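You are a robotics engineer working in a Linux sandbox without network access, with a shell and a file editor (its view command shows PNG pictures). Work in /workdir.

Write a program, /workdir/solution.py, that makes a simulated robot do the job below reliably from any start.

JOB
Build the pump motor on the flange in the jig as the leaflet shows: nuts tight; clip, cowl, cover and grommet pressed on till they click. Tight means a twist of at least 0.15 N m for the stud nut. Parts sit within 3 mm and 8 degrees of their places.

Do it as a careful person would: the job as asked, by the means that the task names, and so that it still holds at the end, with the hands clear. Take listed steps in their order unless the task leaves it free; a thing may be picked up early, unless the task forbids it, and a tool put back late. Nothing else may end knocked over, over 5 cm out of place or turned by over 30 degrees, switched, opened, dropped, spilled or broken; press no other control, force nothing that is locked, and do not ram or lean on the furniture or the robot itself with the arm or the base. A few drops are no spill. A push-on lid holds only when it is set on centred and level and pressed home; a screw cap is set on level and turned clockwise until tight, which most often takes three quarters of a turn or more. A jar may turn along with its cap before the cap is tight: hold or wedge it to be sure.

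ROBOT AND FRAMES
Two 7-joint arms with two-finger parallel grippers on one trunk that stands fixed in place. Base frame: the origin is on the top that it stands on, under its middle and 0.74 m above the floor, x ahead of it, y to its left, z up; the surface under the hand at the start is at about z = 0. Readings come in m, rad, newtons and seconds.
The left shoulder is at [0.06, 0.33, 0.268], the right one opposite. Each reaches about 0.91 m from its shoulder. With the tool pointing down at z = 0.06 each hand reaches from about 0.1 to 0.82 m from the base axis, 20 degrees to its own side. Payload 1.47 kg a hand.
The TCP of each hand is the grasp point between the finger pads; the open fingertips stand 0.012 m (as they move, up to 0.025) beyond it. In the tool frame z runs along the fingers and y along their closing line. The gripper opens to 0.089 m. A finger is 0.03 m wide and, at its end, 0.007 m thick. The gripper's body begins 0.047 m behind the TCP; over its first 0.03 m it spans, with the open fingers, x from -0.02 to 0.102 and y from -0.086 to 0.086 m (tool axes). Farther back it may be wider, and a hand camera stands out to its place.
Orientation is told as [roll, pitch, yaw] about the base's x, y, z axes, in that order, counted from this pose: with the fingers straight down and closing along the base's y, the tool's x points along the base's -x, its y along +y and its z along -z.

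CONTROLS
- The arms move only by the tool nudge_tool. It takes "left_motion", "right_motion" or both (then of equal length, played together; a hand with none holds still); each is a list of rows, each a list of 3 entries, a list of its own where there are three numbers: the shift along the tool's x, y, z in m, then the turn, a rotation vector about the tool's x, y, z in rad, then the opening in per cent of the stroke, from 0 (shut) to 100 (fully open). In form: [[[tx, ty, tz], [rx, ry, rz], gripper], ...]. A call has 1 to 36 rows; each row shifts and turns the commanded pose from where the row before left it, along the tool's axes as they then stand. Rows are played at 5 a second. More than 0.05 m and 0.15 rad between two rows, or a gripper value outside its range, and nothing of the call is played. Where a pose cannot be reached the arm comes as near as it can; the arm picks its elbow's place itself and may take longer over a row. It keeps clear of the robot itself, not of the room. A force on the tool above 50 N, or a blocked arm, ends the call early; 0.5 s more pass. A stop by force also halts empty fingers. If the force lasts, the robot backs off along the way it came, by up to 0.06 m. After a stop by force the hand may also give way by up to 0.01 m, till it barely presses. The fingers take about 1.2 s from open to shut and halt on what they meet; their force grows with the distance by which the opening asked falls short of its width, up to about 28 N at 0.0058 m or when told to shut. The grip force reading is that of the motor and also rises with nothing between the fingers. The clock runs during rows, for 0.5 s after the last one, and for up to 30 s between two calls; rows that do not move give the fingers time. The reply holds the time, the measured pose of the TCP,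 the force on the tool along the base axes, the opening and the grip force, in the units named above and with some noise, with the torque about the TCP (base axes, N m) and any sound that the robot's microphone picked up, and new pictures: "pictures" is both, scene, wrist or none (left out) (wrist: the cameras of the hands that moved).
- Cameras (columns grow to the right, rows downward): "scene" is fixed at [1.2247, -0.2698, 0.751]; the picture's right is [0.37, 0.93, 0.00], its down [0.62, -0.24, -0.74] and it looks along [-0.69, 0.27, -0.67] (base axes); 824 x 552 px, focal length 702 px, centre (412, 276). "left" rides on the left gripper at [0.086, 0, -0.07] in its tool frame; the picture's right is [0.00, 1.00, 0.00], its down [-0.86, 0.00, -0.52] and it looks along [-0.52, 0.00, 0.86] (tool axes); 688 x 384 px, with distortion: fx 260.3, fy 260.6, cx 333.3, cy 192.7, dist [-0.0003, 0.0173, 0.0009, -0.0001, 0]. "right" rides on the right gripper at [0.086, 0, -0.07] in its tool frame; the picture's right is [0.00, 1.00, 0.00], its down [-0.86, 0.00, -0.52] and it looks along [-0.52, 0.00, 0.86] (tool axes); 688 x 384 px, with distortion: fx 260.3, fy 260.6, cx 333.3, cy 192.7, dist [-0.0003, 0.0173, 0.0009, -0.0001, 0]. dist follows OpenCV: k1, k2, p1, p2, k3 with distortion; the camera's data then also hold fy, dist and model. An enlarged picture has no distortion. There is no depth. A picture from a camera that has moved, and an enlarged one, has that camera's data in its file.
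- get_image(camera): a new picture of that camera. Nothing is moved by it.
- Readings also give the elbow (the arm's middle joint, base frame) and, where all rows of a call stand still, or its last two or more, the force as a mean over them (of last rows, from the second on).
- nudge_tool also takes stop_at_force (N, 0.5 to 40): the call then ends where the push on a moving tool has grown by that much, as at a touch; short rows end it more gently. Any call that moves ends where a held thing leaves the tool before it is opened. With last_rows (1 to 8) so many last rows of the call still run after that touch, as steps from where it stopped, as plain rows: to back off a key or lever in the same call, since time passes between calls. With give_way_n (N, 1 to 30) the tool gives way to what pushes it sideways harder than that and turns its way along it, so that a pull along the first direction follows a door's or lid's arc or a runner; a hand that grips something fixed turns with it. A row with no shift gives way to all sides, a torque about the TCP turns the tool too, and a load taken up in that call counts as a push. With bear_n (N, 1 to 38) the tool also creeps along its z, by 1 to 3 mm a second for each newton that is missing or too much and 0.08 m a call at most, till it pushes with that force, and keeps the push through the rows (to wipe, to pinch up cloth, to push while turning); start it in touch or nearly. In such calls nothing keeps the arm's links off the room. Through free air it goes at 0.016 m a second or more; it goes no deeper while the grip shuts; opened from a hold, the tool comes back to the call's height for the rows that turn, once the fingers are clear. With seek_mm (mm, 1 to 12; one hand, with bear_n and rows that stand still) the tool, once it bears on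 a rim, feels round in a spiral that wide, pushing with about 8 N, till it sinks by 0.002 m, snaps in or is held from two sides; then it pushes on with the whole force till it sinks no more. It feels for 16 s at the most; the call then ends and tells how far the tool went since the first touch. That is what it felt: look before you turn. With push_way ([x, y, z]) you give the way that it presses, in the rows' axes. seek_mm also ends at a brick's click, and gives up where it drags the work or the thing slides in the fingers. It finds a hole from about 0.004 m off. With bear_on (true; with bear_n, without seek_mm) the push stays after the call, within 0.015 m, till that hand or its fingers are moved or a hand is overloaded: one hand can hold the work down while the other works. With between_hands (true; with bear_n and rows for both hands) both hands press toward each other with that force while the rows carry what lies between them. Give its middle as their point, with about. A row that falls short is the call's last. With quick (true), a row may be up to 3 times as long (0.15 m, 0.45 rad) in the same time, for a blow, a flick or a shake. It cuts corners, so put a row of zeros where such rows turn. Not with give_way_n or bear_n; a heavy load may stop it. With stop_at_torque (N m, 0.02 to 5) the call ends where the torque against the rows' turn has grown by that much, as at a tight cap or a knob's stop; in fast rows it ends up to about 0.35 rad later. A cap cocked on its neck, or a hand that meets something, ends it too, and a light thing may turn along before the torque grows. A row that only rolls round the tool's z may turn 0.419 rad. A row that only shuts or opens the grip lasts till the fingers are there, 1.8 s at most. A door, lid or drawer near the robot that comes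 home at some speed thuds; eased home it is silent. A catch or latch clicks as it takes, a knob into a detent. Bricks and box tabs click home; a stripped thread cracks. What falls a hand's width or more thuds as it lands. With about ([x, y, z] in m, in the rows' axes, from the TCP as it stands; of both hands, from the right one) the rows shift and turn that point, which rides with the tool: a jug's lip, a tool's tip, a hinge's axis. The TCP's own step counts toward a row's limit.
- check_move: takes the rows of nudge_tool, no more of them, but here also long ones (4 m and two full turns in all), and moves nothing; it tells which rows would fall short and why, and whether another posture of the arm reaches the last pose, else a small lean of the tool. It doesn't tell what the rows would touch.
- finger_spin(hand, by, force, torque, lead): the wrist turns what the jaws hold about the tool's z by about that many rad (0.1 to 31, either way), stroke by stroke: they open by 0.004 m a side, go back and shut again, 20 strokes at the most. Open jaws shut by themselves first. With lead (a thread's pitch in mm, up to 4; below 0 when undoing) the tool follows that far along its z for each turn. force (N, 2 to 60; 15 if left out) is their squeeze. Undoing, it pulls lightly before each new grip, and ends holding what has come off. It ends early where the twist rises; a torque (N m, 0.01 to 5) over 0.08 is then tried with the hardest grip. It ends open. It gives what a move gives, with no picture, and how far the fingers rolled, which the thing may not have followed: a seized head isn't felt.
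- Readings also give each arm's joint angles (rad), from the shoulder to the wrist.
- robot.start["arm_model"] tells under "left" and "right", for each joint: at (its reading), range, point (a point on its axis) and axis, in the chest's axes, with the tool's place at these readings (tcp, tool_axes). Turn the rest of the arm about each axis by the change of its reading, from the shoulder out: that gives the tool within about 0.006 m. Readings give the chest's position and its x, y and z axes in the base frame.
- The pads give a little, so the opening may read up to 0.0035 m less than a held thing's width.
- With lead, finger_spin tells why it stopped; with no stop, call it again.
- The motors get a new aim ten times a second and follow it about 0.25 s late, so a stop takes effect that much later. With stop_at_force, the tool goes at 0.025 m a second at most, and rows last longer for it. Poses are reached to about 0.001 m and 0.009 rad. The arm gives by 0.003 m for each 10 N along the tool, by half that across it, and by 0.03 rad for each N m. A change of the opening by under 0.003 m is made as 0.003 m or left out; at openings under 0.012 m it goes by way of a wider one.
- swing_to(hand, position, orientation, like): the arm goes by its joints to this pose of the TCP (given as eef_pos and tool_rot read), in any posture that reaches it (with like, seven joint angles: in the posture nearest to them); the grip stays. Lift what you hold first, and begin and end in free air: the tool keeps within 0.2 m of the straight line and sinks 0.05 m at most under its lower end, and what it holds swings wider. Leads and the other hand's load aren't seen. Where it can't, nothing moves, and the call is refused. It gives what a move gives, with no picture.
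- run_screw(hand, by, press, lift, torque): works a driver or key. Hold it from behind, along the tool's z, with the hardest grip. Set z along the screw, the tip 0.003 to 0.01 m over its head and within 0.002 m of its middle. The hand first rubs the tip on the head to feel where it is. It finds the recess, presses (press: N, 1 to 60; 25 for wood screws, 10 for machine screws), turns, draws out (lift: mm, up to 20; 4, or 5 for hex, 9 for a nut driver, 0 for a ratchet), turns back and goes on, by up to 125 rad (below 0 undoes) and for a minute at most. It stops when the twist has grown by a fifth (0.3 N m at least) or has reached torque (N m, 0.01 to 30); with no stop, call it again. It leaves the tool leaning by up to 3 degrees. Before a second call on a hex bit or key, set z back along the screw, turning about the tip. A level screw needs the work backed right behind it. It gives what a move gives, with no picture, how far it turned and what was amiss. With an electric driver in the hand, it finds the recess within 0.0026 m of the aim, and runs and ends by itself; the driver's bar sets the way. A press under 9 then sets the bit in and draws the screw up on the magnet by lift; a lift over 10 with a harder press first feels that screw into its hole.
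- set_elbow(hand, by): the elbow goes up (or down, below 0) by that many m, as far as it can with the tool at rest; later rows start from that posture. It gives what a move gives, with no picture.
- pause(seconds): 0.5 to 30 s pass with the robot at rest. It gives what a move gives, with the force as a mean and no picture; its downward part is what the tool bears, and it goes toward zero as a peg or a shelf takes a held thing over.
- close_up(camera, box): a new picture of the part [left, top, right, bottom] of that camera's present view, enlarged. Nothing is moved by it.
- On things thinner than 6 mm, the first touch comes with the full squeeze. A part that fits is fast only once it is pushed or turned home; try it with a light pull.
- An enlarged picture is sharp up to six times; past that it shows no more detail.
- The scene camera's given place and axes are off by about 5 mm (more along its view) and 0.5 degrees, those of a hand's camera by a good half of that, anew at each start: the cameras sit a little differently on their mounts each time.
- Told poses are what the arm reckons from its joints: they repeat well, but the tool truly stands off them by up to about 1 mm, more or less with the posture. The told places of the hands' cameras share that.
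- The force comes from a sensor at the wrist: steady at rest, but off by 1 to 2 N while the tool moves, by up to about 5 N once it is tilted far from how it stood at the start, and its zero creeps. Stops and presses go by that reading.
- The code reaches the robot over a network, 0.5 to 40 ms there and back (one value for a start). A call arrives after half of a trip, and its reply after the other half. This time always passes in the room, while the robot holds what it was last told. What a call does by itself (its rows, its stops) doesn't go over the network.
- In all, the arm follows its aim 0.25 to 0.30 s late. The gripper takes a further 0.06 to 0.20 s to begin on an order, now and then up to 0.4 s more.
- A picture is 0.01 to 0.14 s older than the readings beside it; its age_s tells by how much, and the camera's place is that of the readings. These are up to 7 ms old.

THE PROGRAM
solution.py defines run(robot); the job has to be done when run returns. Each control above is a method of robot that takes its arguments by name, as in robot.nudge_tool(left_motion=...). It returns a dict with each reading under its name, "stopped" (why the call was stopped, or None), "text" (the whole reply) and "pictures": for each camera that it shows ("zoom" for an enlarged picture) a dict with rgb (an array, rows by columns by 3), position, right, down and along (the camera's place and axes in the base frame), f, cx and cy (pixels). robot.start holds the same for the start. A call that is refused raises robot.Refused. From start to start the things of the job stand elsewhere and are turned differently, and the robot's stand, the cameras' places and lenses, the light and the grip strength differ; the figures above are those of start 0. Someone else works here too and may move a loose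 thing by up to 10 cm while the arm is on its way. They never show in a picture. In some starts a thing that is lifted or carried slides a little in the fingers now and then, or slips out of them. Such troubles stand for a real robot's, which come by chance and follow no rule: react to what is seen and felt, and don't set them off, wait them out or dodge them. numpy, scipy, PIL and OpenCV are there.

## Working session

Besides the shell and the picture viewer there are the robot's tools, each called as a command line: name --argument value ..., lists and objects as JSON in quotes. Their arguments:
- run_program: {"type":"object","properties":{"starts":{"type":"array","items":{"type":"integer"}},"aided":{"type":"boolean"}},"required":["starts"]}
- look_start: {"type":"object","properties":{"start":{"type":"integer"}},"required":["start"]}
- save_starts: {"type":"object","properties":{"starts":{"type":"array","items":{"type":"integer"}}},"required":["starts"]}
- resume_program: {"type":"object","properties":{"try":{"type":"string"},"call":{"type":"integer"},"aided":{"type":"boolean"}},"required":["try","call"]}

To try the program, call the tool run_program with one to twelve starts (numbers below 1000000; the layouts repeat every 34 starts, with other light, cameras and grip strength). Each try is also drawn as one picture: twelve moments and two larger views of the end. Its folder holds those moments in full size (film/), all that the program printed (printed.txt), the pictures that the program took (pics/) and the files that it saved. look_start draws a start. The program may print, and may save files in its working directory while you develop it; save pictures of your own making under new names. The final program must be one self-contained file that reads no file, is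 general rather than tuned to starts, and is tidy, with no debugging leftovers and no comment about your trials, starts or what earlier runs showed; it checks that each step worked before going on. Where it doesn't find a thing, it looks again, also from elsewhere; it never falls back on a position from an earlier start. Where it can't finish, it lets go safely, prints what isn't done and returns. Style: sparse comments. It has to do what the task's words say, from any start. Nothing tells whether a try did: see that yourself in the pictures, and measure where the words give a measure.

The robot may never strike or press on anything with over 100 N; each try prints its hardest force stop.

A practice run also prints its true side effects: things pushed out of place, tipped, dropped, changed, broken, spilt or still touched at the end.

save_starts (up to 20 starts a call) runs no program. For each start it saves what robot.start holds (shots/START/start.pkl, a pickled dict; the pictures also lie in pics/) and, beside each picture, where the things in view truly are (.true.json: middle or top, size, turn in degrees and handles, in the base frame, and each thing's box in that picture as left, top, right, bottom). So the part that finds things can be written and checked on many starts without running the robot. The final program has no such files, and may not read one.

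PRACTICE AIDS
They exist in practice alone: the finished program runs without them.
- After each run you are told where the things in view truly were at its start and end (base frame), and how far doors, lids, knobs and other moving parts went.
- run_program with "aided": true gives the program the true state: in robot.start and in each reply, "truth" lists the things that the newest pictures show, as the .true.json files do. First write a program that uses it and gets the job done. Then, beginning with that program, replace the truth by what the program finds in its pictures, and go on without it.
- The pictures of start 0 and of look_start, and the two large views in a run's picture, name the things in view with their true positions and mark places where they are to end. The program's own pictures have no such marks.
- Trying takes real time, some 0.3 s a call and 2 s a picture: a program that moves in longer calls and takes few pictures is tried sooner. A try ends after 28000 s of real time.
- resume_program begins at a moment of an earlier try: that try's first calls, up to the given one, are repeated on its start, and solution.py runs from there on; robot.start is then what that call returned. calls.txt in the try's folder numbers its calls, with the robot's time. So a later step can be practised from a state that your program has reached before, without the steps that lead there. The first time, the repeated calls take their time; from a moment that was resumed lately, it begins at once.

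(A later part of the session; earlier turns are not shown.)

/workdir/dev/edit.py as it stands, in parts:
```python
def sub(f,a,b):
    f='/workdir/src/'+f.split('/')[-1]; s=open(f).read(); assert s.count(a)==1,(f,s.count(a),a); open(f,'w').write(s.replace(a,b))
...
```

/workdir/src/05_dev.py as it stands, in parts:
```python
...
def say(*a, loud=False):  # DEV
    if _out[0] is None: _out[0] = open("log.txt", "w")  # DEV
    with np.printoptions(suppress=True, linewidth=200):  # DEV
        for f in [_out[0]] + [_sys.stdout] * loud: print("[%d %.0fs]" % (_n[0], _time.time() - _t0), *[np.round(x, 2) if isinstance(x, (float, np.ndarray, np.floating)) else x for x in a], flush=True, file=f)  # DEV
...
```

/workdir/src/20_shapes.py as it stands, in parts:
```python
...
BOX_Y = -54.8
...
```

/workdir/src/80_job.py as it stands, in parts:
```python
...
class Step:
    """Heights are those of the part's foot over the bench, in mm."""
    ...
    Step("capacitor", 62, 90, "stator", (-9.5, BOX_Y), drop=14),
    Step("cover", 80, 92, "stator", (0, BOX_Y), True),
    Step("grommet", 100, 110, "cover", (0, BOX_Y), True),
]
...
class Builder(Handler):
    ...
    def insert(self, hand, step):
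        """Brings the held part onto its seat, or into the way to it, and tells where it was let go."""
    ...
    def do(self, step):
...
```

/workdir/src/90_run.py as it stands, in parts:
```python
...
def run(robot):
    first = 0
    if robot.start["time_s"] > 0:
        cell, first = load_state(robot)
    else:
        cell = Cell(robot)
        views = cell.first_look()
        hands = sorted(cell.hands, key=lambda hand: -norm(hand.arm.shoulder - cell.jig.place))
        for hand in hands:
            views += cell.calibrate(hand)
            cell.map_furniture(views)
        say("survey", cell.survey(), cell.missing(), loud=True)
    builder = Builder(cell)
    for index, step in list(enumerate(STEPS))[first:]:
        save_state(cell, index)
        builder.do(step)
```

```bash
cd /workdir && cat src/30_arm.py src/45_edges.py
```

```text
# ---------------------------------------------------------------- the arms

STIFFNESS = np.array([1500, 1500, 1000, 1000, 1000, 800, 800])


def fingertip(opening):
    """How far the fingertips stand beyond the TCP."""
    return np.sqrt(0.055 ** 2 - (opening / 2 - 0.009) ** 2) - 0.03004


def grid(*axes):
    return np.stack(np.meshgrid(*axes, indexing="ij"), -1).reshape(-1, len(axes))


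@lru_cache
def gripper_balls(opening):
    """Balls (x, y, z, radius) that fill the gripper, in the tool frame."""
    face, tip = opening / 2 / MM, fingertip(opening) / MM
    finger = np.vstack([grid(np.linspace(-12, 12, 7), (0, 7), (0,), (0,)),
                        grid(np.linspace(-16, 16, 9), (0, 7), (-4, -9, -16, -24, -32, -40), (0,)),
                        grid((-5, 0, 5), (10,), (-11, -17, -23, -29, -35), (3,)),
                        grid((-5, 5), (9,), (-47,), (9,)),
                        grid((0,), (20,), (-62,), (11,))]) + (0, face, tip, 0)
    corner = np.array([0, 49 + 0.3 * opening / MM, -52 - 0.25 * opening / MM, 12])
    finger = np.vstack([finger, corner, (corner + finger[-1]) / 2])
    body = np.vstack([grid((-6, 13), np.linspace(-39, 39, 7), (-61,), (15,)),
                      grid((2,), (-26, 0, 26), (-85,), (30,)), grid((0,), (-15, 15), (-120,), (40,)),
                      grid((-42,), (0,), (-93, -112), (19,)),
                      [(0, 0, -160, 52), (93, 0, -81, 21), (72, 0, -98, 12), (55, 0, -109, 12)]])
    return np.vstack([finger, finger * (1, -1, 1, 1), body]) * MM


def rough_balls(opening):
    """The gripper with fewer and larger balls."""
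    balls = gripper_balls(opening)
    fingers = grid((-0.009, 0.009), np.array([-1, 1]) * (opening / 2 + 0.004), fingertip(opening) - np.array([8, 20, 32]) * MM, (0.01,))
    return np.vstack([fingers, balls[balls[:, 3] > 0.005]])


def gripper_shape(opening):
    face, tip = opening / 2 / MM, fingertip(opening) / MM
    shape = Shape().box((-22, 29), (-54, 54), (-120, -45))
    for side in (-1, 1):
        shape.box((-16.5, 16.5), (side * (face + 0.2), side * (face + 14)), (tip - 41, tip + 0.3))
        shape.box((-15, 15), (side * (face - 1), side * (face + 40)), (tip - 75, tip - 38))
    return shape


class Arm:
    """Kinematics for many postures at once."""

    def __init__(self, start, side):
        model = start["arm_model"][side]
        chest = frame(start["chest position"], np.array(start["chest axes"]).T)
        self.zero, self.limits = np.array(model["at"]), np.array(model["range"])
        self.points, self.axes = carry(chest, model["point"]), unit(np.array(model["axis"]) @ chest[:3, :3].T)
        self.tool = chest @ frame(model["tcp"], turn(turn_vector(np.array(model["tool_axes"]).T)))
        self.shoulder = self.points[0]
        self.cross = np.cross(np.eye(3), self.axes[:, None])
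        self.links, self.balls = self.body()

    def body(self):
        shoulder, top, elbow, wrist, hand = self.points[[1, 2, 3, 5, 6]]
        forearm = self.axes[4] * ((elbow - wrist) @ self.axes[4])
        balls = [(0, shoulder * (1, 1, share), 0.06) for share in (0.1, 0.3, 0.5, 0.7)]
        upper = top - shoulder
        across, bend, tilt = self.axes[[1, 3, 5]] * np.sign(self.axes[0, 2]) * np.array([[1], [-1], [-1]])
        balls += [(1, shoulder, 0.062), (3, elbow, 0.06), (4, elbow + 0.07 * bend, 0.058), (5, wrist, 0.055)]
        balls += [(2, shoulder + share * upper + off * across, 0.058)
                  for share, off in ((0, 0.085), (0.2, 0.08), (0.38, 0.04), (0.55, 0), (0.78, 0))]
        balls += [(4, wrist + share * forearm + off * bend, 0.052)
                  for share, off in ((0.88, 0.06), (0.75, 0.02), (0.58, 0), (0.42, 0))]
        balls += [(5, wrist + share * forearm + off * tilt, 0.048) for share, off in ((0.28, 0.03), (0.14, 0.06), (0, 0.06))]
        balls += [(6, hand - back * self.tool[:3, 2], 0.05) for back in (0.01, 0.06, 0.11)]
        return np.array([ball[0] for ball in balls]), np.array([[*ball[1], ball[2]] for ball in balls])

    def chain(self, joints):
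        angles = (np.atleast_2d(joints) - self.zero)[..., None, None]
        steps = np.tile(np.eye(4), (len(angles), 8, 1, 1))
        turns = np.eye(3) + np.sin(angles) * self.cross + (1 - np.cos(angles)) * (self.cross @ self.cross)
        steps[:, 1:, :3, :3] = turns
        steps[:, 1:, :3, 3] = self.points - (turns @ self.points[..., None])[..., 0]
        for i in range(2, 8):
            steps[:, i] = steps[:, i - 1] @ steps[:, i]
        return steps

    def poses(self, joints):
        return self.chain(joints)[:, 7] @ self.tool

    def bulk(self, joints):
        """The arm's balls, without the gripper's, for each posture."""
        links = self.chain(joints)[:, self.links]
        centres = (links[..., :3, :3] @ self.balls[:, :3, None])[..., 0] + links[..., :3, 3]
        return np.concatenate([centres, np.broadcast_to(self.balls[:, 3:], (*centres.shape[:2], 1))], -1)

    def guess(self, poses, swivel):
        way = poses[:, :2, 3] - 0.25 * poses[:, :2, 2] - self.shoulder[:2]
        joints = np.tile([0.0, 0.0, swivel, 1.5, 0.0, 1.4, 0.0], (len(poses), 1))
        joints[:, 0] = np.arctan2(way[:, 1], way[:, 0]) * np.sign(self.axes[0, 2]) - swivel
        tools = self.poses(joints)
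        roll = np.einsum("nij,ni->nj", tools[:, :3, :2], poses[:, :3, 0])
        joints[:, 6] = np.arctan2(roll[:, 1], roll[:, 0]) * np.sign(self.axes[6] @ self.tool[:3, 2])
        return joints

    def slopes(self, links):
        """How the tool shifts and turns with each joint."""
        axes = (links[:, :7, :3, :3] @ self.axes[..., None])[..., 0]
        points = (links[:, :7, :3, :3] @ self.points[..., None])[..., 0] + links[:, :7, :3, 3]
        return np.concatenate([np.cross(axes, (links[:, 7] @ self.tool)[:, None, :3, 3] - points), axes], -1)

    def give(self, joints):
        """How far the tool gives to a force, in m to the newton."""
        shifts = self.slopes(self.chain(joints))[0, :, :3]
        return shifts.T @ (shifts / STIFFNESS[:, None]) + np.diag([0.15, 0.15, 0.3]) * MM

    def solve(self, poses, joints):
        """Postures that reach the poses with the third joint left as given, and which of them do."""
        joints = np.array(np.broadcast_to(joints, (len(poses), 7)))
        for _ in range(30):
            links = self.chain(joints)
            tools = links[:, 7] @ self.tool
            swing = turn_vector(poses[:, :3, :3] @ tools[:, :3, :3].transpose(0, 2, 1))
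            error = np.c_[poses[:, :3, 3] - tools[:, :3, 3], 0.3 * swing]
            if norm(error).max() < 1e-4:
                break
            slopes = self.slopes(links) * (1, 1, 1, 0.3, 0.3, 0.3)
            slopes[:, 2] = 0
            square = slopes.transpose(0, 2, 1) @ slopes + 1e-4 * np.eye(6)
            step = (slopes @ np.linalg.solve(square, error[..., None]))[..., 0]
            joints += step / np.maximum(np.abs(step).max(1, keepdims=True) / 0.4, 1)
            joints[:, 6] = wrap(joints[:, 6])
        return joints, (norm(error) < 1e-3) & (self.slack(joints) > 0.06)

    def slack(self, joints):
        """How far the postures keep from the joints' ends and from a straight or folded elbow."""
        ends = np.minimum(joints - self.limits[:, 0], self.limits[:, 1] - joints).min(-1)
        return np.minimum(ends, 1.4 - np.abs(joints[..., 3] - 1.6))
# ---------------------------------------------------------------- measuring things by their edges

def freedom(across, up, lean, yaw):
    """How far a fit may be expected to move a thing, in mm and degrees."""
    return np.r_[np.array([across, across, up]) * MM, np.radians([lean, lean, yaw])]


def shown_edges(view, thing, screens):
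    """The edge points that the camera can see: in the thing's frame, as pixels, and their normals."""
    points, tangents = thing.shape.edges(carry(inverse(thing.pose), view.eye))
    spots = carry(thing.pose, points)
    pixels = view.pixels(spots)
    ways = unit(view.pixels(carry(thing.pose, points + 1e-4 * tangents)) - pixels)
    shown = view.inside(pixels, 4) & ~thing.shape.hides(thing.pose, view.eye, spots, 0.25 * MM)
    for screen in [*screens, *view.screens]:
        if screen is not thing and view.may_hide(screen, thing):
            shown &= ~screen.shape.hides(screen.pose, view.eye, spots, -0.2 * MM)
    shown[shown] = ~view.arms[pixels[shown, 1].astype(int), pixels[shown, 0].astype(int)]
    return points[shown], pixels[shown], ways[shown, ::-1] * (-1, 1)


def best_shift(view, pixels, normals, span):
    """The shift in the picture, up to span pixels, that lays the points on edges of their own slant."""
    stride = max(span / 12, 1.0)
    image = blurred(view.tones, 0.6 * stride)
    shifts = grid(*[np.arange(-span, span + 0.1, stride)] * 2)
    keep = slice(None, None, max(len(pixels) // 160, 1))
    spots, across = pixels[keep, None] + shifts, stride * normals[keep, None]
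    along = across[..., ::-1] * (-1, 1)
    step, slide = (norm(sample(image, spots + way) - sample(image, spots - way)) for way in (across, along))
    return shifts[(np.maximum(step - slide, 0) / (step + 0.025)).mean(0).argmax()], stride


def nearest_edges(view, pixels, normals, reach):
    """How far along its normal each point is from an edge of the picture, and that edge's strength."""
    offsets = np.arange(-reach - 1, reach + 1.01, 0.5)
    spots = pixels[:, None] + offsets[:, None] * normals[:, None]
    along = 2 * normals[:, None, ::-1] * (-1, 1)
    tones = sum(sample(view.tones, spots + side * along) for side in (-1, 0, 1)) / 3
    slope, offsets = norm(tones[:, 2:] - tones[:, :-2]), offsets[2:-2]
    left, middle, right = slope[:, :-2], slope[:, 1:-1], slope[:, 2:]
    merit = ((middle >= left) & (middle > right) & (middle > 0.005)) * np.sqrt(middle) * np.exp(-1.4 * (offsets / reach) ** 2)
    best = np.arange(len(merit)), merit.argmax(1)
    finer = 0.25 * (left - right)[best] / np.minimum((left - 2 * middle + right)[best], -1e-9)
    found = merit[best] > 0
    return (offsets[best[1]] + finer) * found, middle[best] * found


def fit(thing, views, leeway, search, screens=(), mount_leeway=None):
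    """Lays the thing's edges on those in the views and tells which share of them is there.

    With mount_leeway the place of the views' camera is fitted too."""
    mount = views[0].mount
    prior = np.r_[leeway, np.full(6, 1e-7) if mount_leeway is None else mount_leeway]
    moved, support = np.zeros(12), 0.0
    for stage, reach in enumerate((5, 5, 3, 2, 2)):
        rows = []
        for view in views:
            points, pixels, normals = shown_edges(view, thing, screens)
            if len(points) < 12:
                continue
            scale, shift, stride = view.scale(thing.middle), np.zeros(2), 1
            if stage == 0 and search * scale > 3:
                shift, stride = best_shift(view, pixels, normals, search * scale)
            offsets, strength = nearest_edges(view, pixels + shift, normals, max(reach, 1.5 * stride))
            seen = carry(inverse(view.pose) @ thing.pose, points)
            slope = np.c_[normals, -(normals * seen[:, :2]).sum(1) / seen[:, 2]] * view.focal / seen[:, 2:]
            own, levers = slope @ view.pose[:3, :3].T, points @ thing.pose[:3, :3].T
            noise = np.hypot(0.35, 0.04 * MM * scale)
            rows.append(np.c_[own, np.cross(levers, own), -slope, np.cross(slope, seen), offsets + normals @ shift,
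                              strength, np.full((len(points), 2), (noise, 20 / len(points)))])
        if not rows:
            return 0.0
        rows = np.vstack(rows)
        slopes, (offsets, strength, noise, share) = rows[:, :12] * prior, rows[:, 12:].T
        step = np.zeros(12)
        for i in range(8):
            width = 1e3 if stage == i == 0 else noise * reach * (4 if stage == 0 and i < 3 else 0.7)
            weights = share * strength / (strength + 0.02) / noise ** 2 / (1 + ((offsets - slopes @ step) / width) ** 2) ** 2
            step = np.linalg.solve(slopes.T @ (slopes * weights[:, None]) + np.eye(12), slopes.T @ (weights * offsets) - moved)
        moved += step
        shift, swing, seat = np.split(step * prior, (3, 6))
        thing.pose, mount.pose = frame(thing.place + shift, turn(swing) @ thing.pose[:3, :3]), stepped(mount.pose, seat)
        close = np.abs(offsets - slopes @ step) < 2.2 * noise
        support = np.average(close * strength ** 2 / (strength ** 2 + 0.012 ** 2), weights=share)
    return support
```

```bash
cd /workdir && cat src/40_views.py
```

```text
# ---------------------------------------------------------------- pictures

# Mean and spread of log(R/G), log(B/G) and log(G), each counted from the bench's.
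COLOURS = {
    "bench": [(0, 0, 0, 0.05, 0.04, 0.13), (0, 0, -0.3, 0.08, 0.06, 0.35)],
    "black": [(0.22, 0.1, -1.15, 0.13, 0.11, 0.5)],
    "plate": [(0.22, 0.1, -1.1, 0.13, 0.11, 0.5)],
    "steel": [(0.23, 0.12, 0.15, 0.06, 0.06, 0.45), (0.14, 0.06, -0.5, 0.1, 0.08, 0.5)],
    "ribbed": [(0.15, 0.08, -0.7, 0.12, 0.09, 0.7)],
    "white": [(0.23, 0.1, 0.25, 0.06, 0.06, 0.45)],
    "grey": [(0.23, 0.12, -0.1, 0.06, 0.05, 0.3)],
    "beige": [(0.28, -0.06, 0.3, 0.06, 0.08, 0.35)],
    "paper": [(0.27, 0.03, 0.25, 0.05, 0.05, 0.25)],
    "brass": [(0.42, -0.7, -0.2, 0.13, 0.28, 0.55)],
    "orange": [(0.75, -0.2, 0.05, 0.25, 0.22, 0.3)],
    "copper": [(0.6, -0.05, -1.1, 0.4, 0.2, 0.5)],
    "red": [(1.3, 0.03, -0.85, 0.3, 0.15, 0.45)],
    "teal": [(-0.6, 0.02, -0.75, 0.28, 0.09, 0.55)],
    "green": [(-0.52, -0.3, -0.2, 0.2, 0.1, 0.35)],
    "blue": [(-0.2, 0.7, -0.7, 0.3, 0.25, 0.35)],
}


def sample(image, pixels):
    spots = pixels.reshape(len(pixels), -1, 2).astype(np.float32)
    values = cv2.remap(image, spots, None, cv2.INTER_LINEAR, borderMode=cv2.BORDER_REPLICATE)
    return values.reshape(*pixels.shape[:-1], *image.shape[2:])


def blurred(image, sigma):
    return cv2.GaussianBlur(image, (0, 0), sigma)


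def grown(mask, by):
    return cv2.dilate(mask.astype(np.uint8), cv2.getStructuringElement(cv2.MORPH_ELLIPSE, (2 * by + 1,) * 2)) > 0


def picture_pose(picture):
    axes = np.c_[picture["right"], picture["down"], picture["along"]]
    return frame(picture["position"], turn(turn_vector(axes)))


class Mount:
    """How a camera truly sits against its told place, and how the bench looks to it."""

    def __init__(self, picture):
        self.pose = frame()
        self.learn_bench(picture["rgb"])

    def learn_bench(self, rgb):
        logs = np.log(rgb[::3, ::3].reshape(-1, 3) + 4.0)
        green = (np.abs(logs[:, 1] - logs[:, 0] - 0.3) < 0.15) & (logs[:, 1] - logs[:, 2] > 0.03)
        self.bench = np.median(logs[green], 0) if green.mean() > 0.03 else np.log([95.0, 121.0, 104.0])


class View:
    def __init__(self, picture, mount):
        self.rgb, self.mount, self.told = picture["rgb"], mount, picture_pose(picture)
        self.focal, self.centre = picture["f"], np.array([picture["cx"], picture["cy"]]) - 0.5
        self.size = np.array(self.rgb.shape[1::-1])
        self.screens, self.balls, self.matches = [], np.zeros((0, 4)), {}

    @property
    def pose(self):
        return self.told @ self.mount.pose

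    @property
    def eye(self):
        return self.pose[:3, 3]

    def pixels(self, points):
        seen = carry(inverse(self.pose), points)
        return seen[..., :2] / np.maximum(seen[..., 2:], 1e-3) * self.focal + self.centre

    def rays(self, pixels):
        flat = (pixels - self.centre) / self.focal
        return np.concatenate([flat, np.ones_like(flat[..., :1])], -1) @ self.pose[:3, :3].T

    def point(self, pixel, height):
        way = self.rays(pixel)
        return self.eye + way * (height - self.eye[2]) / way[..., 2:]

    def scale(self, point):
        """Pixels to the metre at a point."""
        return self.focal / max((point - self.eye) @ self.pose[:3, 2], 0.02)

    def inside(self, pixels, margin=0):
        return ((pixels >= margin) & (pixels <= self.size - 1 - margin)).all(-1)

    def hits(self, thing, pixels):
        back = inverse(thing.pose)
        return thing.shape.cast(carry(back, self.eye), self.rays(pixels) @ back[:3, :3].T)

    def box(self, thing):
        corners = self.pixels(carry(thing.pose, grid(*thing.shape.extent.T)))
        return corners.min(0), corners.max(0)

    def may_hide(self, screen, thing):
        way, off = thing.middle - self.eye, screen.middle - self.eye
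        return norm(off - way * np.clip(off @ way / (way @ way), 0, 1)) < screen.size + thing.size

    def outline(self, thing):
        mask = np.zeros(self.rgb.shape[:2], bool)
        low, high = (np.clip(corner, 0, self.size).astype(int) for corner in self.box(thing))
        if (high > low).all():
            count = np.minimum(high - low, 140)
            spots = grid((np.arange(count[1]) + 0.5) / count[1], (np.arange(count[0]) + 0.5) / count[0])[:, ::-1]
            hit = np.isfinite(self.hits(thing, low + spots * (high - low) - 0.5)).any(0).reshape(count[::-1])
            mask[low[1]:high[1], low[0]:high[0]] = cv2.resize(hit.astype(np.uint8), tuple(high - low)) > 0
        return mask

    @cached_property
    def arms(self):
        mask = np.zeros(self.rgb.shape[:2], np.uint8)
        for ball, pixel in zip(self.balls, self.pixels(self.balls[:, :3])):
            way = ball[:3] - self.eye
            slant = way @ self.pose[:3, 2] / norm(way)
            if slant > 0.5:
                radius = (ball[3] + 0.006) * self.scale(ball[:3]) / slant
                cv2.circle(mask, tuple(int(x) for x in pixel), int(radius), 1, -1)
        return mask > 0

    @cached_property
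    def robot(self):
        """Where the robot stands in the picture."""
        return self.arms | self.covered(self.screens, 5)

    def covered(self, things, margin):
        return grown(np.any([np.zeros(self.rgb.shape[:2], bool), *map(self.outline, things)], 0), margin)

    @cached_property
    def tones(self):
        return blurred(np.sqrt(self.rgb.astype(np.float32) / 255), 0.8)

    @cached_property
    def tints(self):
        logs = np.log(blurred(self.rgb.astype(np.float32), 0.6) + 4) - self.mount.bench.astype(np.float32)
        tints = np.dstack([logs[..., 0] - logs[..., 1], logs[..., 2] - logs[..., 1], logs[..., 1]])
        coarse = cv2.resize(tints, None, fx=0.125, fy=0.125, interpolation=cv2.INTER_AREA)
        drift = np.zeros_like(coarse)
        for spread, sigma in (((0.08, 0.07, 0.5), 25), ((0.06, 0.05, 0.25), 7)):
            weights = np.exp(-0.5 * (((coarse - drift) / np.float32(spread)) ** 2).sum(-1, keepdims=True))
            drift += blurred((coarse - drift) * weights, sigma) / (blurred(weights, sigma)[..., None] + 0.03)
        return tints - cv2.resize(drift, tuple(self.size))

    def density(self, colour):
        total = 0
        for row in np.float32(COLOURS[colour]):
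            far = cv2.transform(np.square((self.tints - row[:3]) / row[3:]), np.ones((1, 3)))
            total = total + (1 + far / 12) ** -7.5 / (15.7 * row[3:].prod())
        return total / len(COLOURS[colour])

    @cached_property
    def bench(self):
        return self.density("bench")

    def match(self, colour):
        """For each pixel, the chance that it has this colour rather than the bench's or any other."""
        if colour not in self.matches:
            if colour == "bench":
                self.matches[colour] = self.bench / (self.bench + 2)
            else:
                density = self.density(colour)
                self.matches[colour] = density / (density + 0.5 * self.bench + 0.12)
        return self.matches[colour]


# ---------------------------------------------------------------- finding things by colour and outline

def likeness(view, thing, masked, reach):
    """The best agreement with the picture within reach of the thing's place, and the pose that has it."""
    low, high = view.box(thing)
    step = int(max(np.ceil(np.sqrt((high - low).prod()) / 36), 1))
    if step > 60 or (high - low).min() < 4:
        return 0.0, thing.pose
    columns, rows = (np.arange(int(low[i]) - 3 * step, int(high[i]) + 4 * step, step) for i in (0, 1))
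    spots = grid(rows, columns)[:, ::-1]
    hits = view.hits(thing, spots)
    body = np.isfinite(hits).any(0)
    halo = (grown(body.reshape(len(rows), -1), 3) & ~grown(body.reshape(len(rows), -1), 1)).ravel()
    colours = np.array(thing.shape.colours, object)[hits.argmin(0)]
    span = reach * view.scale(thing.middle)
    stride = int(max(span // 4, 1))
    shifts = grid(*[np.arange(-int(span / stride + 0.5), int(span / stride + 0.5) + 1) * stride] * 2)

    def total(image, chosen):
        pixels = spots[chosen] + shifts[:, None]
        x, y = np.clip(pixels, 0, view.size - 1).transpose(2, 0, 1)
        shown = view.inside(pixels) & ~masked[y, x]
        return (image[y, x] * shown).sum(1), shown.sum(1)

    sums = [total(view.match(colour), body & (colours == colour)) for colour in set(colours[body]) - {None}]
    agree, shown = np.sum(sums, 0)
    bench, around = total(view.match("bench"), halo)
    hidden = (body & (colours != None)).sum() - shown
    scores = agree / (shown + 0.3 * hidden + 1e-6) * (0.3 + 0.7 * bench / (around + 0.15 * (halo.sum() - around)))
    best = scores.argmax()
    moved = view.point(view.pixels(thing.middle) + shifts[best], thing.middle[2]) - thing.middle
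    return scores[best], shifted(thing.pose, moved)


def settle(view, thing, masked, reach):
    """Tries the places within reach and all turns."""
    name, period = thing.name, PERIODS.get(thing.name)
    yaws = np.arange(0, period, 0.27) if period else [0.0]
    score, pose = max((likeness(view, Thing(name, level(*thing.place, yaw)), masked, reach) for yaw in yaws),
                      key=lambda found: found[0])
    for share in (0.3, 0.1):
        yaws = np.array([-0.35, 0, 0.35]) * share if period else [0.0]
        score, pose = max((likeness(view, Thing(name, pose @ level(yaw=yaw)), masked, reach * share) for yaw in yaws),
                          key=lambda found: found[0])
    return score, Thing(name, pose)


def candidates(view, name, masked, area, count):
    """Places in the area (x, y, radius) where a patch of the thing's colours stands out."""
    shape = SHAPES[name]
    colours, height, width = LOOKS.get(name, (shape.colours[:1], shape.height / 2, shape.radius))
    cell = max(width / 4, 0.002)
    steps = np.arange(-area[2] - 3 * width, area[2] + 3 * width, cell)
    points = grid(area[0] + steps, area[1] + steps, (height,)).reshape(len(steps), len(steps), 3)
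    pixels = view.pixels(points)
    paint = sample(np.max([view.match(colour) for colour in colours], 0) * ~masked, pixels) * view.inside(pixels)
    paint = blurred(paint, 0.55 * width / cell) - blurred(paint, 1.5 * width / cell)
    near = np.ones((2 * int(width / cell) + 1,) * 2, np.uint8)
    peaks = (paint >= cv2.dilate(paint, near)) & (paint > 0.1) & (norm(points[..., :2] - area[:2]) < area[2])
    return [point * (1, 1, 0) for point in points[peaks][np.argsort(-paint[peaks])[:count]]]


# What stands out in a thing of several colours: these colours, at this height, over this radius.
LOOKS = {
    "jig": (["plate", "steel", "beige"], 0.02, 0.075),
    "stator": (["teal", "black"], 0.04, 0.04),
    "shield": (["steel"], 0.014, 0.03),
    "rotor": (["ribbed", "steel"], 0.06, 0.018),
    "stand": (["beige"], 0.01, 0.024),
    "socket": (["beige"], 0.002, 0.018),
    "cover": (["black"], 0.012, 0.022),
    "capacitor": (["white", "blue", "black"], 0.02, 0.012),
    "connector": (["green"], 0.018, 0.011),
    "bearing": (["orange"], 0.008, 0.012),
}


def spot(view, name, masked, area, count=5):
    """Likely things of this kind in the area, the likeliest first, with their scores."""
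    reach = {"stator": 0.035, "jig": 0.03, "rotor": 0.016}.get(name, 0.01)
    found = [settle(view, Thing(name, frame(place)), masked, reach) for place in candidates(view, name, masked, area, count)]
    return sorted(found, key=lambda item: -item[0])


def evidence(views, colour, points):
    """Mean match of each row of points, from -1 to 1; what cannot be seen counts as 0."""
    total = 0
    for view in views:
        pixels = view.pixels(points)
        paint = (2 * blurred(view.match(colour), 1.5) - 1) * ~view.robot
        total = total + (sample(paint.astype(np.float32), pixels) * view.inside(pixels)).mean(-1)
    return total / len(views)


def find_leaflet(views, jig):
    """The leaflet's pose, at the middle of its lower edge, and how well it shows there."""
    along = np.linspace(-0.205, 0.205, 12)
    sheet = np.vstack([grid(along, (0,), (0.006, 0.1, 0.2, 0.29)), grid((-0.21, 0.21), (0,), np.linspace(0.02, 0.28, 8))])
    rim = np.vstack([grid(along, (0,), (0.325,)), grid((-0.24, 0.24), (0,), np.linspace(0.03, 0.28, 6))])
    lean = leaflet(frame())[0].pose
    sheet, rim, front = carry(lean, sheet), carry(lean, rim), grid(along, (-0.012,), (0,))
    trials = grid(np.arange(-0.15, 0.16, 0.03), np.arange(0.13, 0.36, 0.02), np.arange(0, 2 * np.pi, 0.1))
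    for spread in (0.02, 0.007, None):
        poses = np.array([level(*jig.place, yaw) @ level(x, y) for x, y, yaw in trials])
        on, off, before = (points @ poses[:, :3, :3].transpose(0, 2, 1) + poses[:, None, :3, 3] for points in (sheet, rim, front))
        scores = evidence(views, "paper", on) - 0.4 * evidence(views, "paper", off) + 0.4 * evidence(views, "bench", before)
        if spread:
            trials = trials[scores.argmax()] + grid(*[np.linspace(-1.5, 1.5, 9) * spread] * 3) * (2, 1, 3)
    return poses[scores.argmax()], scores.max()


def find_wall(views, sheet):
    """The partition behind the leaflet, put as near as it can be where its foot does not show."""
    trials = grid(np.arange(0.19, 0.33, 0.005), np.arange(-0.12, 0.121, 0.01))
    poses = np.array([sheet @ level(0, y, 0, yaw) for y, yaw in trials])
    along = np.r_[np.linspace(-0.7, -0.24, 20), np.linspace(0.24, 0.7, 20)]
    near, far = (grid(along, (y,), (0,)) @ poses[:, :3, :3].transpose(0, 2, 1) + poses[:, None, :3, 3] for y in (-0.015, 0.015))
    scores = evidence(views, "bench", near) - evidence(views, "bench", far) - 0.3 * trials[:, 0] - 0.2 * np.abs(trials[:, 1])
    return Thing("wall", poses[scores.argmax()], Shape().box((-1500, 1500), (-8, 45), (0, 520)))
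```

View /workdir/pics/leaflet.png

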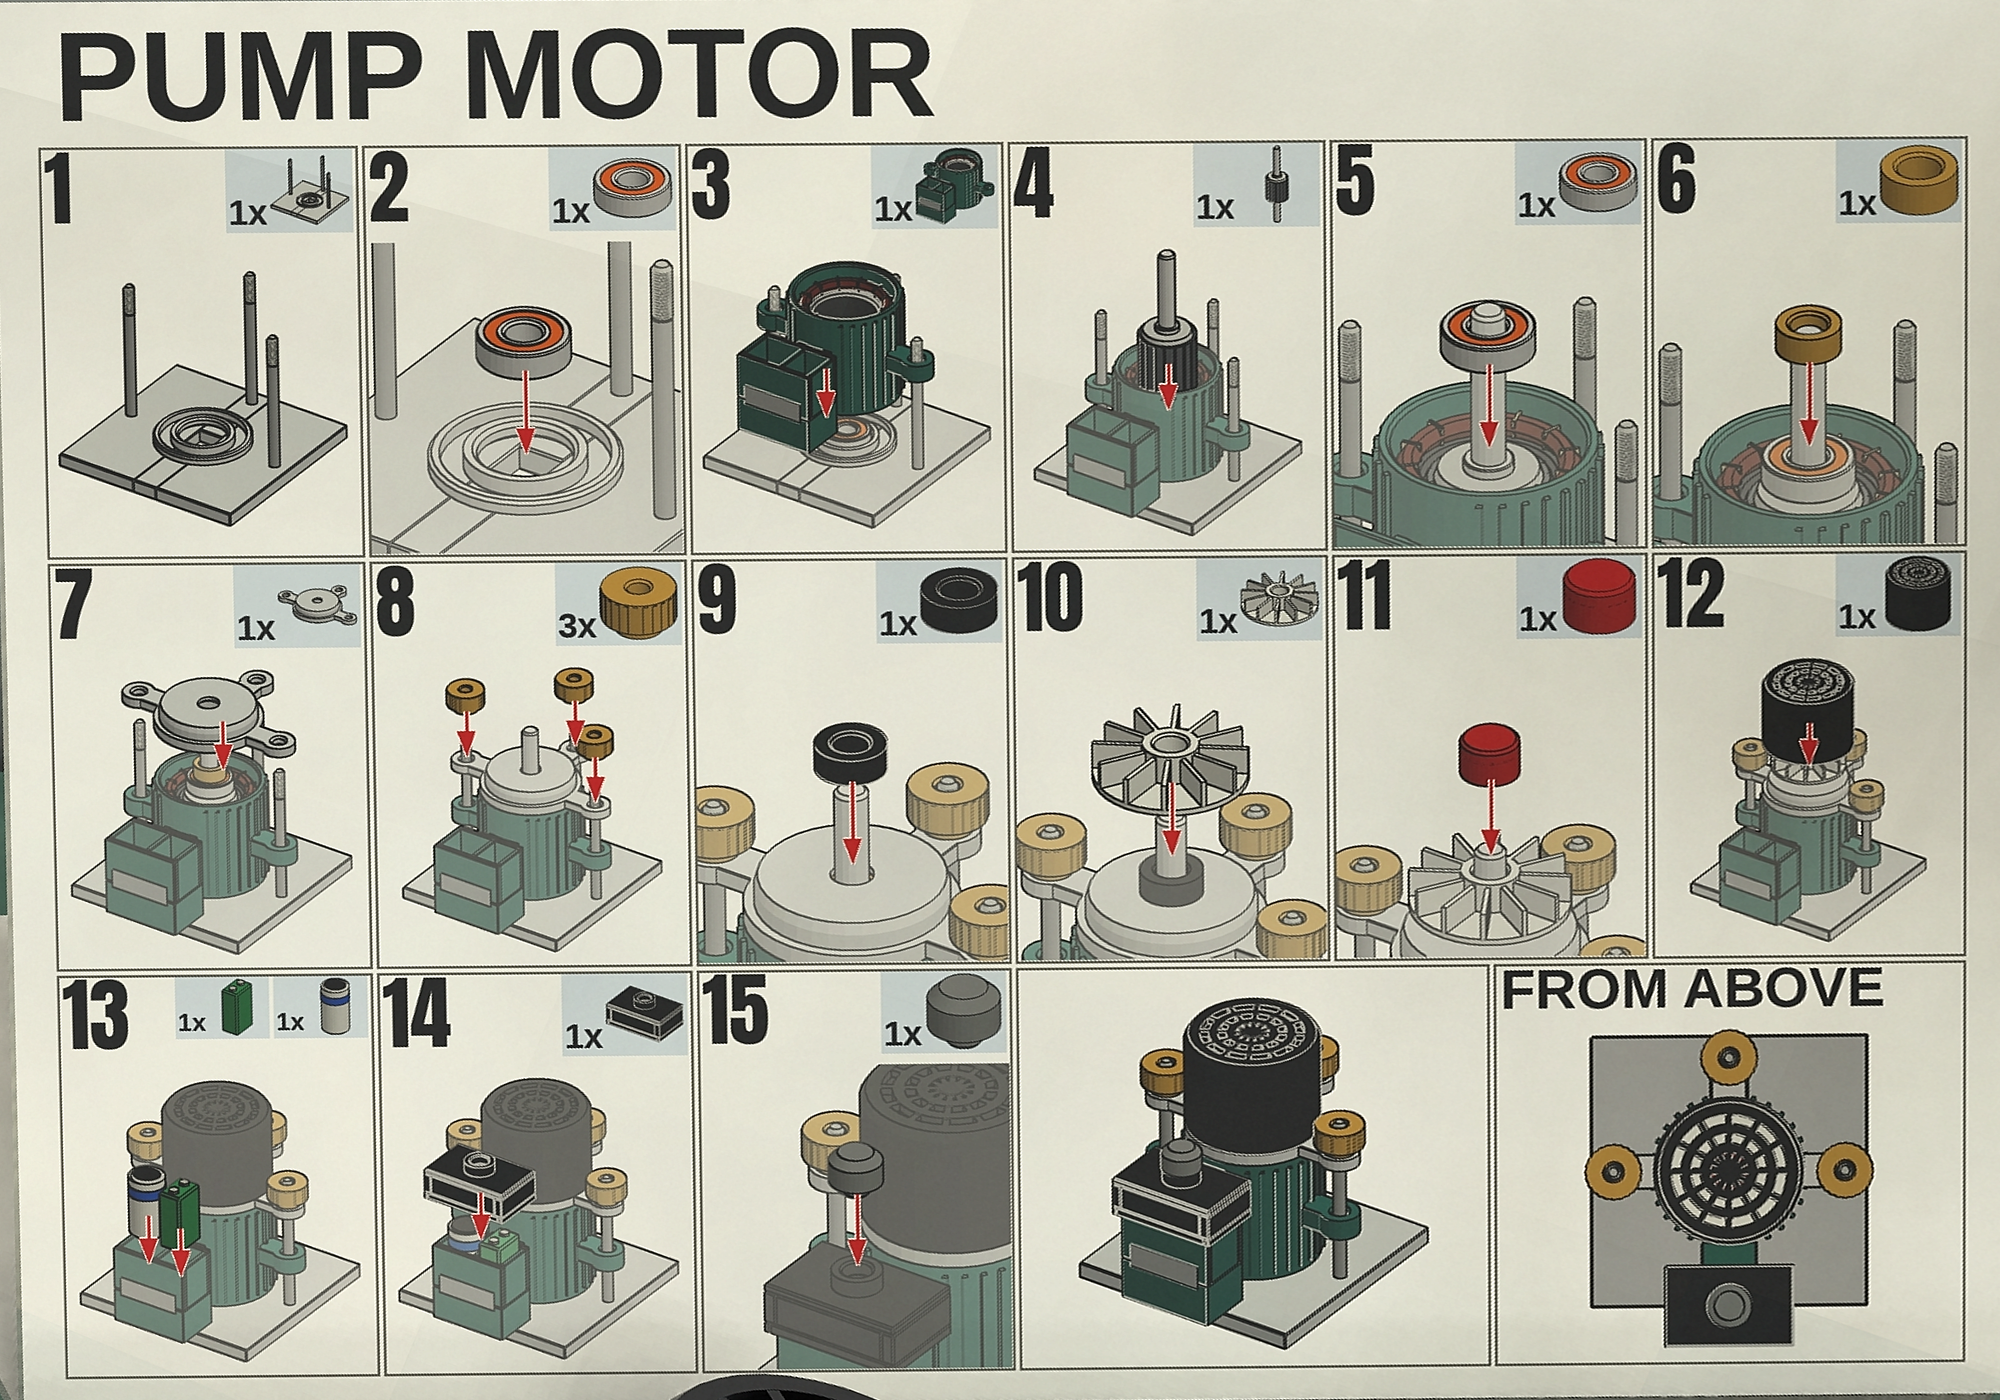

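```bash
cd /workdir && cat dev/build.sh dev/lg.sh dev/x.sh dev/pic.py dev/ov.py; cat dev/t7.py; python3 - <<'E'
import sys; sys.path.insert(0,'dev')
from edit import *
print(open('dev/edit.py').read())
E
dev/build.sh && python3 -c "import solution"
```

```text
#!/bin/bash
cd /workdir
python3 - "$1" <<'P'
import glob,sys
final=sys.argv[1]=='final'
parts=[open(f).read().strip('\n') for f in sorted(glob.glob('src/*.py'))]
if final: parts=['\n'.join(l for l in p.split('\n') if not l.endswith('# DEV')) for p in parts]
open('solution.py','w').write('\n\n\n'.join(p for p in parts if p.strip())+'\n')
P
python3 -m py_compile solution.py && rm -rf __pycache__ && wc -l solution.py
#!/bin/bash
# lg.sh run from to
awk -v a=$2 -v b=${3:-99999} '{n=substr($1,2)+0; if(n>=a&&n<=b)print}' $(ls -d /workdir/runs/$( [[ $1 == *_* ]] && echo ${1/_/_start} || echo "$1*" ))/log.txt | sed -E 's/^\[([0-9]+) [0-9]+s\] +/\1 /; s/ +/ /g; s/\[ /[/g; s/ \]/]/g; s/; the commanded pose.*//; s/stopped in row ([0-9]+) \([a-z]+ hand\): the force on the tool changed by as much as was asked/TOUCH\1/; s/ q \[[^]]*\]//' | cut -c1-${W:-230}
#!/bin/bash
# x.sh run state experiment.py : builds solution.py with the experiment's run()
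cd /workdir; dev/build.sh >/dev/null; cp runs/$( [[ $1 == *_* ]] && echo ${1/_/_start} || echo "$1*" )/state$2.pkl dev/resume.pkl
[ -n "$3" ] && cat $3 >> solution.py
python3 -m py_compile solution.py && rm -rf __pycache__
import sys,glob,os
sys.path.insert(0,'/workdir/dev')
from mont import mont
def table(run):
    calls=[l.split() for l in open(run+'/calls.txt')]
    nums=[int(c[0]) for c in calls if c and c[0].isdigit() and 'close_up' in c]
    if os.path.exists(run+'/pics.pkl'): nums=__import__('pickle').load(open(run+'/pics.pkl','rb'))
    files=sorted(glob.glob(run+'/pics/*_zoom.png'),key=lambda f:int(os.path.basename(f).split('_')[0]))
    return dict(zip(nums[::-1],files[::-1]))
if __name__=='__main__':
    r=sys.argv[1]; run=sorted(glob.glob('/workdir/runs/'+(r.replace('_','_start') if '_' in r else r+'*')))[0]
    t=table(run); fs=[t[int(a)] for a in sys.argv[2:]]
    n=len(fs); cols=1 if n==1 else 2 if n<=6 else 3 if n<=12 else 4
    mont(fs,'/workdir/pics/m.png',cols,1 if cols<=2 else 0.75 if cols==3 else 0.55,1.3)
import sys; sys.path.insert(0,'/workdir/dev')
from lib import *
from pic import table
def rundir(r): return sorted(glob.glob('/workdir/runs/'+(r.replace('_','_start') if '_' in r else r+'*')))[0]
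def notes(r):
    run=rundir(r); t=table(run); ns=pickle.load(open(run+'/fits.pkl','rb'))
    for n in ns: n['file']=t[n['number']][:-4]; n['run']=r
    return ns
def rebuild(n):
    p=loadpic(n['file']); m=Mount(p); v=View(p,m); m.pose=inverse(v.told)@n['camera']; m.bench=n.get('bench',m.bench)
    sc=[]
    for name,pose,tubes,boxes in n['screens']:
        s=Shape(); s.tubes,s.boxes=tubes,boxes; sc.append(Thing(name,pose,SHAPES.get(name,s)))
    v.screens=sc
    return v,Thing(n['name'],n['pose'])
def overlay(v,th,text='',K=1):
    im=cv2.resize((255*(v.rgb[:,:,::-1]/255.)**.7).astype(np.uint8),None,fx=K,fy=K,interpolation=cv2.INTER_CUBIC)
    pts,px,nn=shown_edges(v,th,[])
    if len(px):
        off,st=nearest_edges(v,px,nn,2); noise=np.hypot(.35,.04*MM*v.scale(th.middle))
        for q,o,s in zip(px,off,st):
            c=(0,255,0) if abs(o)<2.2*noise and s>.012 else (0,255,255) if abs(o)<2.2*noise and s>0 else (255,0,255)
            cv2.circle(im,tuple(int(x) for x in np.round(((q+.5)*K-.5)*16)),18,c,-1,cv2.LINE_AA,4)
    cv2.putText(im,text,(5,18),0,.6,(0,0,255),2); return im
if __name__=='__main__':
    ns=notes(sys.argv[1]); out=[]
    for a in sys.argv[2:]:
        for n in ns:
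            if str(n['number'])==a or a==n['tag']+':'+n['name'] or a==n['tag'] or a==str(n['number'])+n['tag']:
                v,th=rebuild(n); out.append(overlay(v,th,'%d %s %s %.2f'%(n['number'],n['tag'],n['name'],n['support'])))
    k=len(out); cols=1 if k==1 else 2 if k<=6 else 3 if k<=12 else 4
    mont(out,'/workdir/pics/m.png',cols,1 if cols<=2 else .75 if cols==3 else .55)
from fake import *
for i in map(int,sys.argv[1:]):
    c=world(i); b=Builder(c); out=[]; t=time.time()
    for h in c.hands: h.calibrated=True
    c.activate(c.hands[0]); c.activate(c.hands[1])
    for st in STEPS:
        ps=[p for p in c.loose if p.name==st.name]
        if not ps: out.append(st.name+':none'); c.built.append(Thing(st.name,b.seat(st))); continue
        r=next(((p,r) for p in ps if (r:=b.plan(st,p))),None); p=r[0] if r else ps[0]
        if not r:
            got=[]; b.take=lambda reach,part:got.append(reach); b.set_down=lambda *a:None
            try: b.move_nearer(p); out.append(f'{st.name}:move{p.place[:2].round(2)} t%.0f w%.0f/%.0f'%(np.degrees(np.pi-lean_of(got[0].pose)),got[0].grip.width,got[0].grip.tip))
            except Trouble: out.append(f'{st.name}:NO{p.place[:2].round(2)}')
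        else:
            tl=np.degrees(np.pi-lean_of(r[1].pose))
            if tl>1: out.append('%s t%.0f'%(st.name,tl))
            h=r[1].hand
            with c.other_parked(h,p.place):
                op,tip=(.033,.009) if st.name=='nut' else (st.span*MM,p.shape.height)
                c.forget(p)
                if not b.seat_options(h,st,None,[tool_pose((0,0,tip+fingertip(op)),y) for y in ALL_ROUND],op,4): out.append(st.name+':NOPRESS')
        c.forget(p); p.pose=b.seat(st); c.built.append(p)
    print(i,'%.0fs'%(time.time()-t),out,flush=True)
def sub(f,a,b):
    f='/workdir/src/'+f.split('/')[-1]; s=open(f).read(); assert s.count(a)==1,(f,s.count(a),a); open(f,'w').write(s.replace(a,b))
def between(f,a,b,new):
    f='/workdir/src/'+f.split('/')[-1]; s=open(f).read(); i=s.index(a); j=s.index(b,i) if b else len(s); open(f,'w').write(s[:i]+new+s[j:])

1966 solution.py
```

```bash
cd /workdir && python3 - <<'E'
import sys; sys.path.insert(0,'dev')
from edit import *
sub('80_job.py','Step("cover", 80, 92, "stator", (0, BOX_Y), True),','Step("cover", 84, 90, "stator", (0, BOX_Y), True, span=19),')
sub('80_job.py','Step("grommet", 100, 110, "cover", (0, BOX_Y), True),','Step("grommet", 104, 109, "cover", (0, BOX_Y), True),')
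sub('90_run.py','''        builder.do(step)''','''        try:
            builder.do(step)
        except Trouble as trouble:
            return say("FAILED", step.name, trouble, loud=True)
    say("DONE", loud=True)''')
E
dev/build.sh; cd dev && timeout 500 python3 t7.py 1 5
```

```text
1970 solution.py
1 16s ['stator t30', 'capacitor t15', 'grommet:none']
5 16s ['stator:move[ 0.82 -0.28] t45 w45/16', 'seal t15', 'capacitor t30', 'grommet:none']
```

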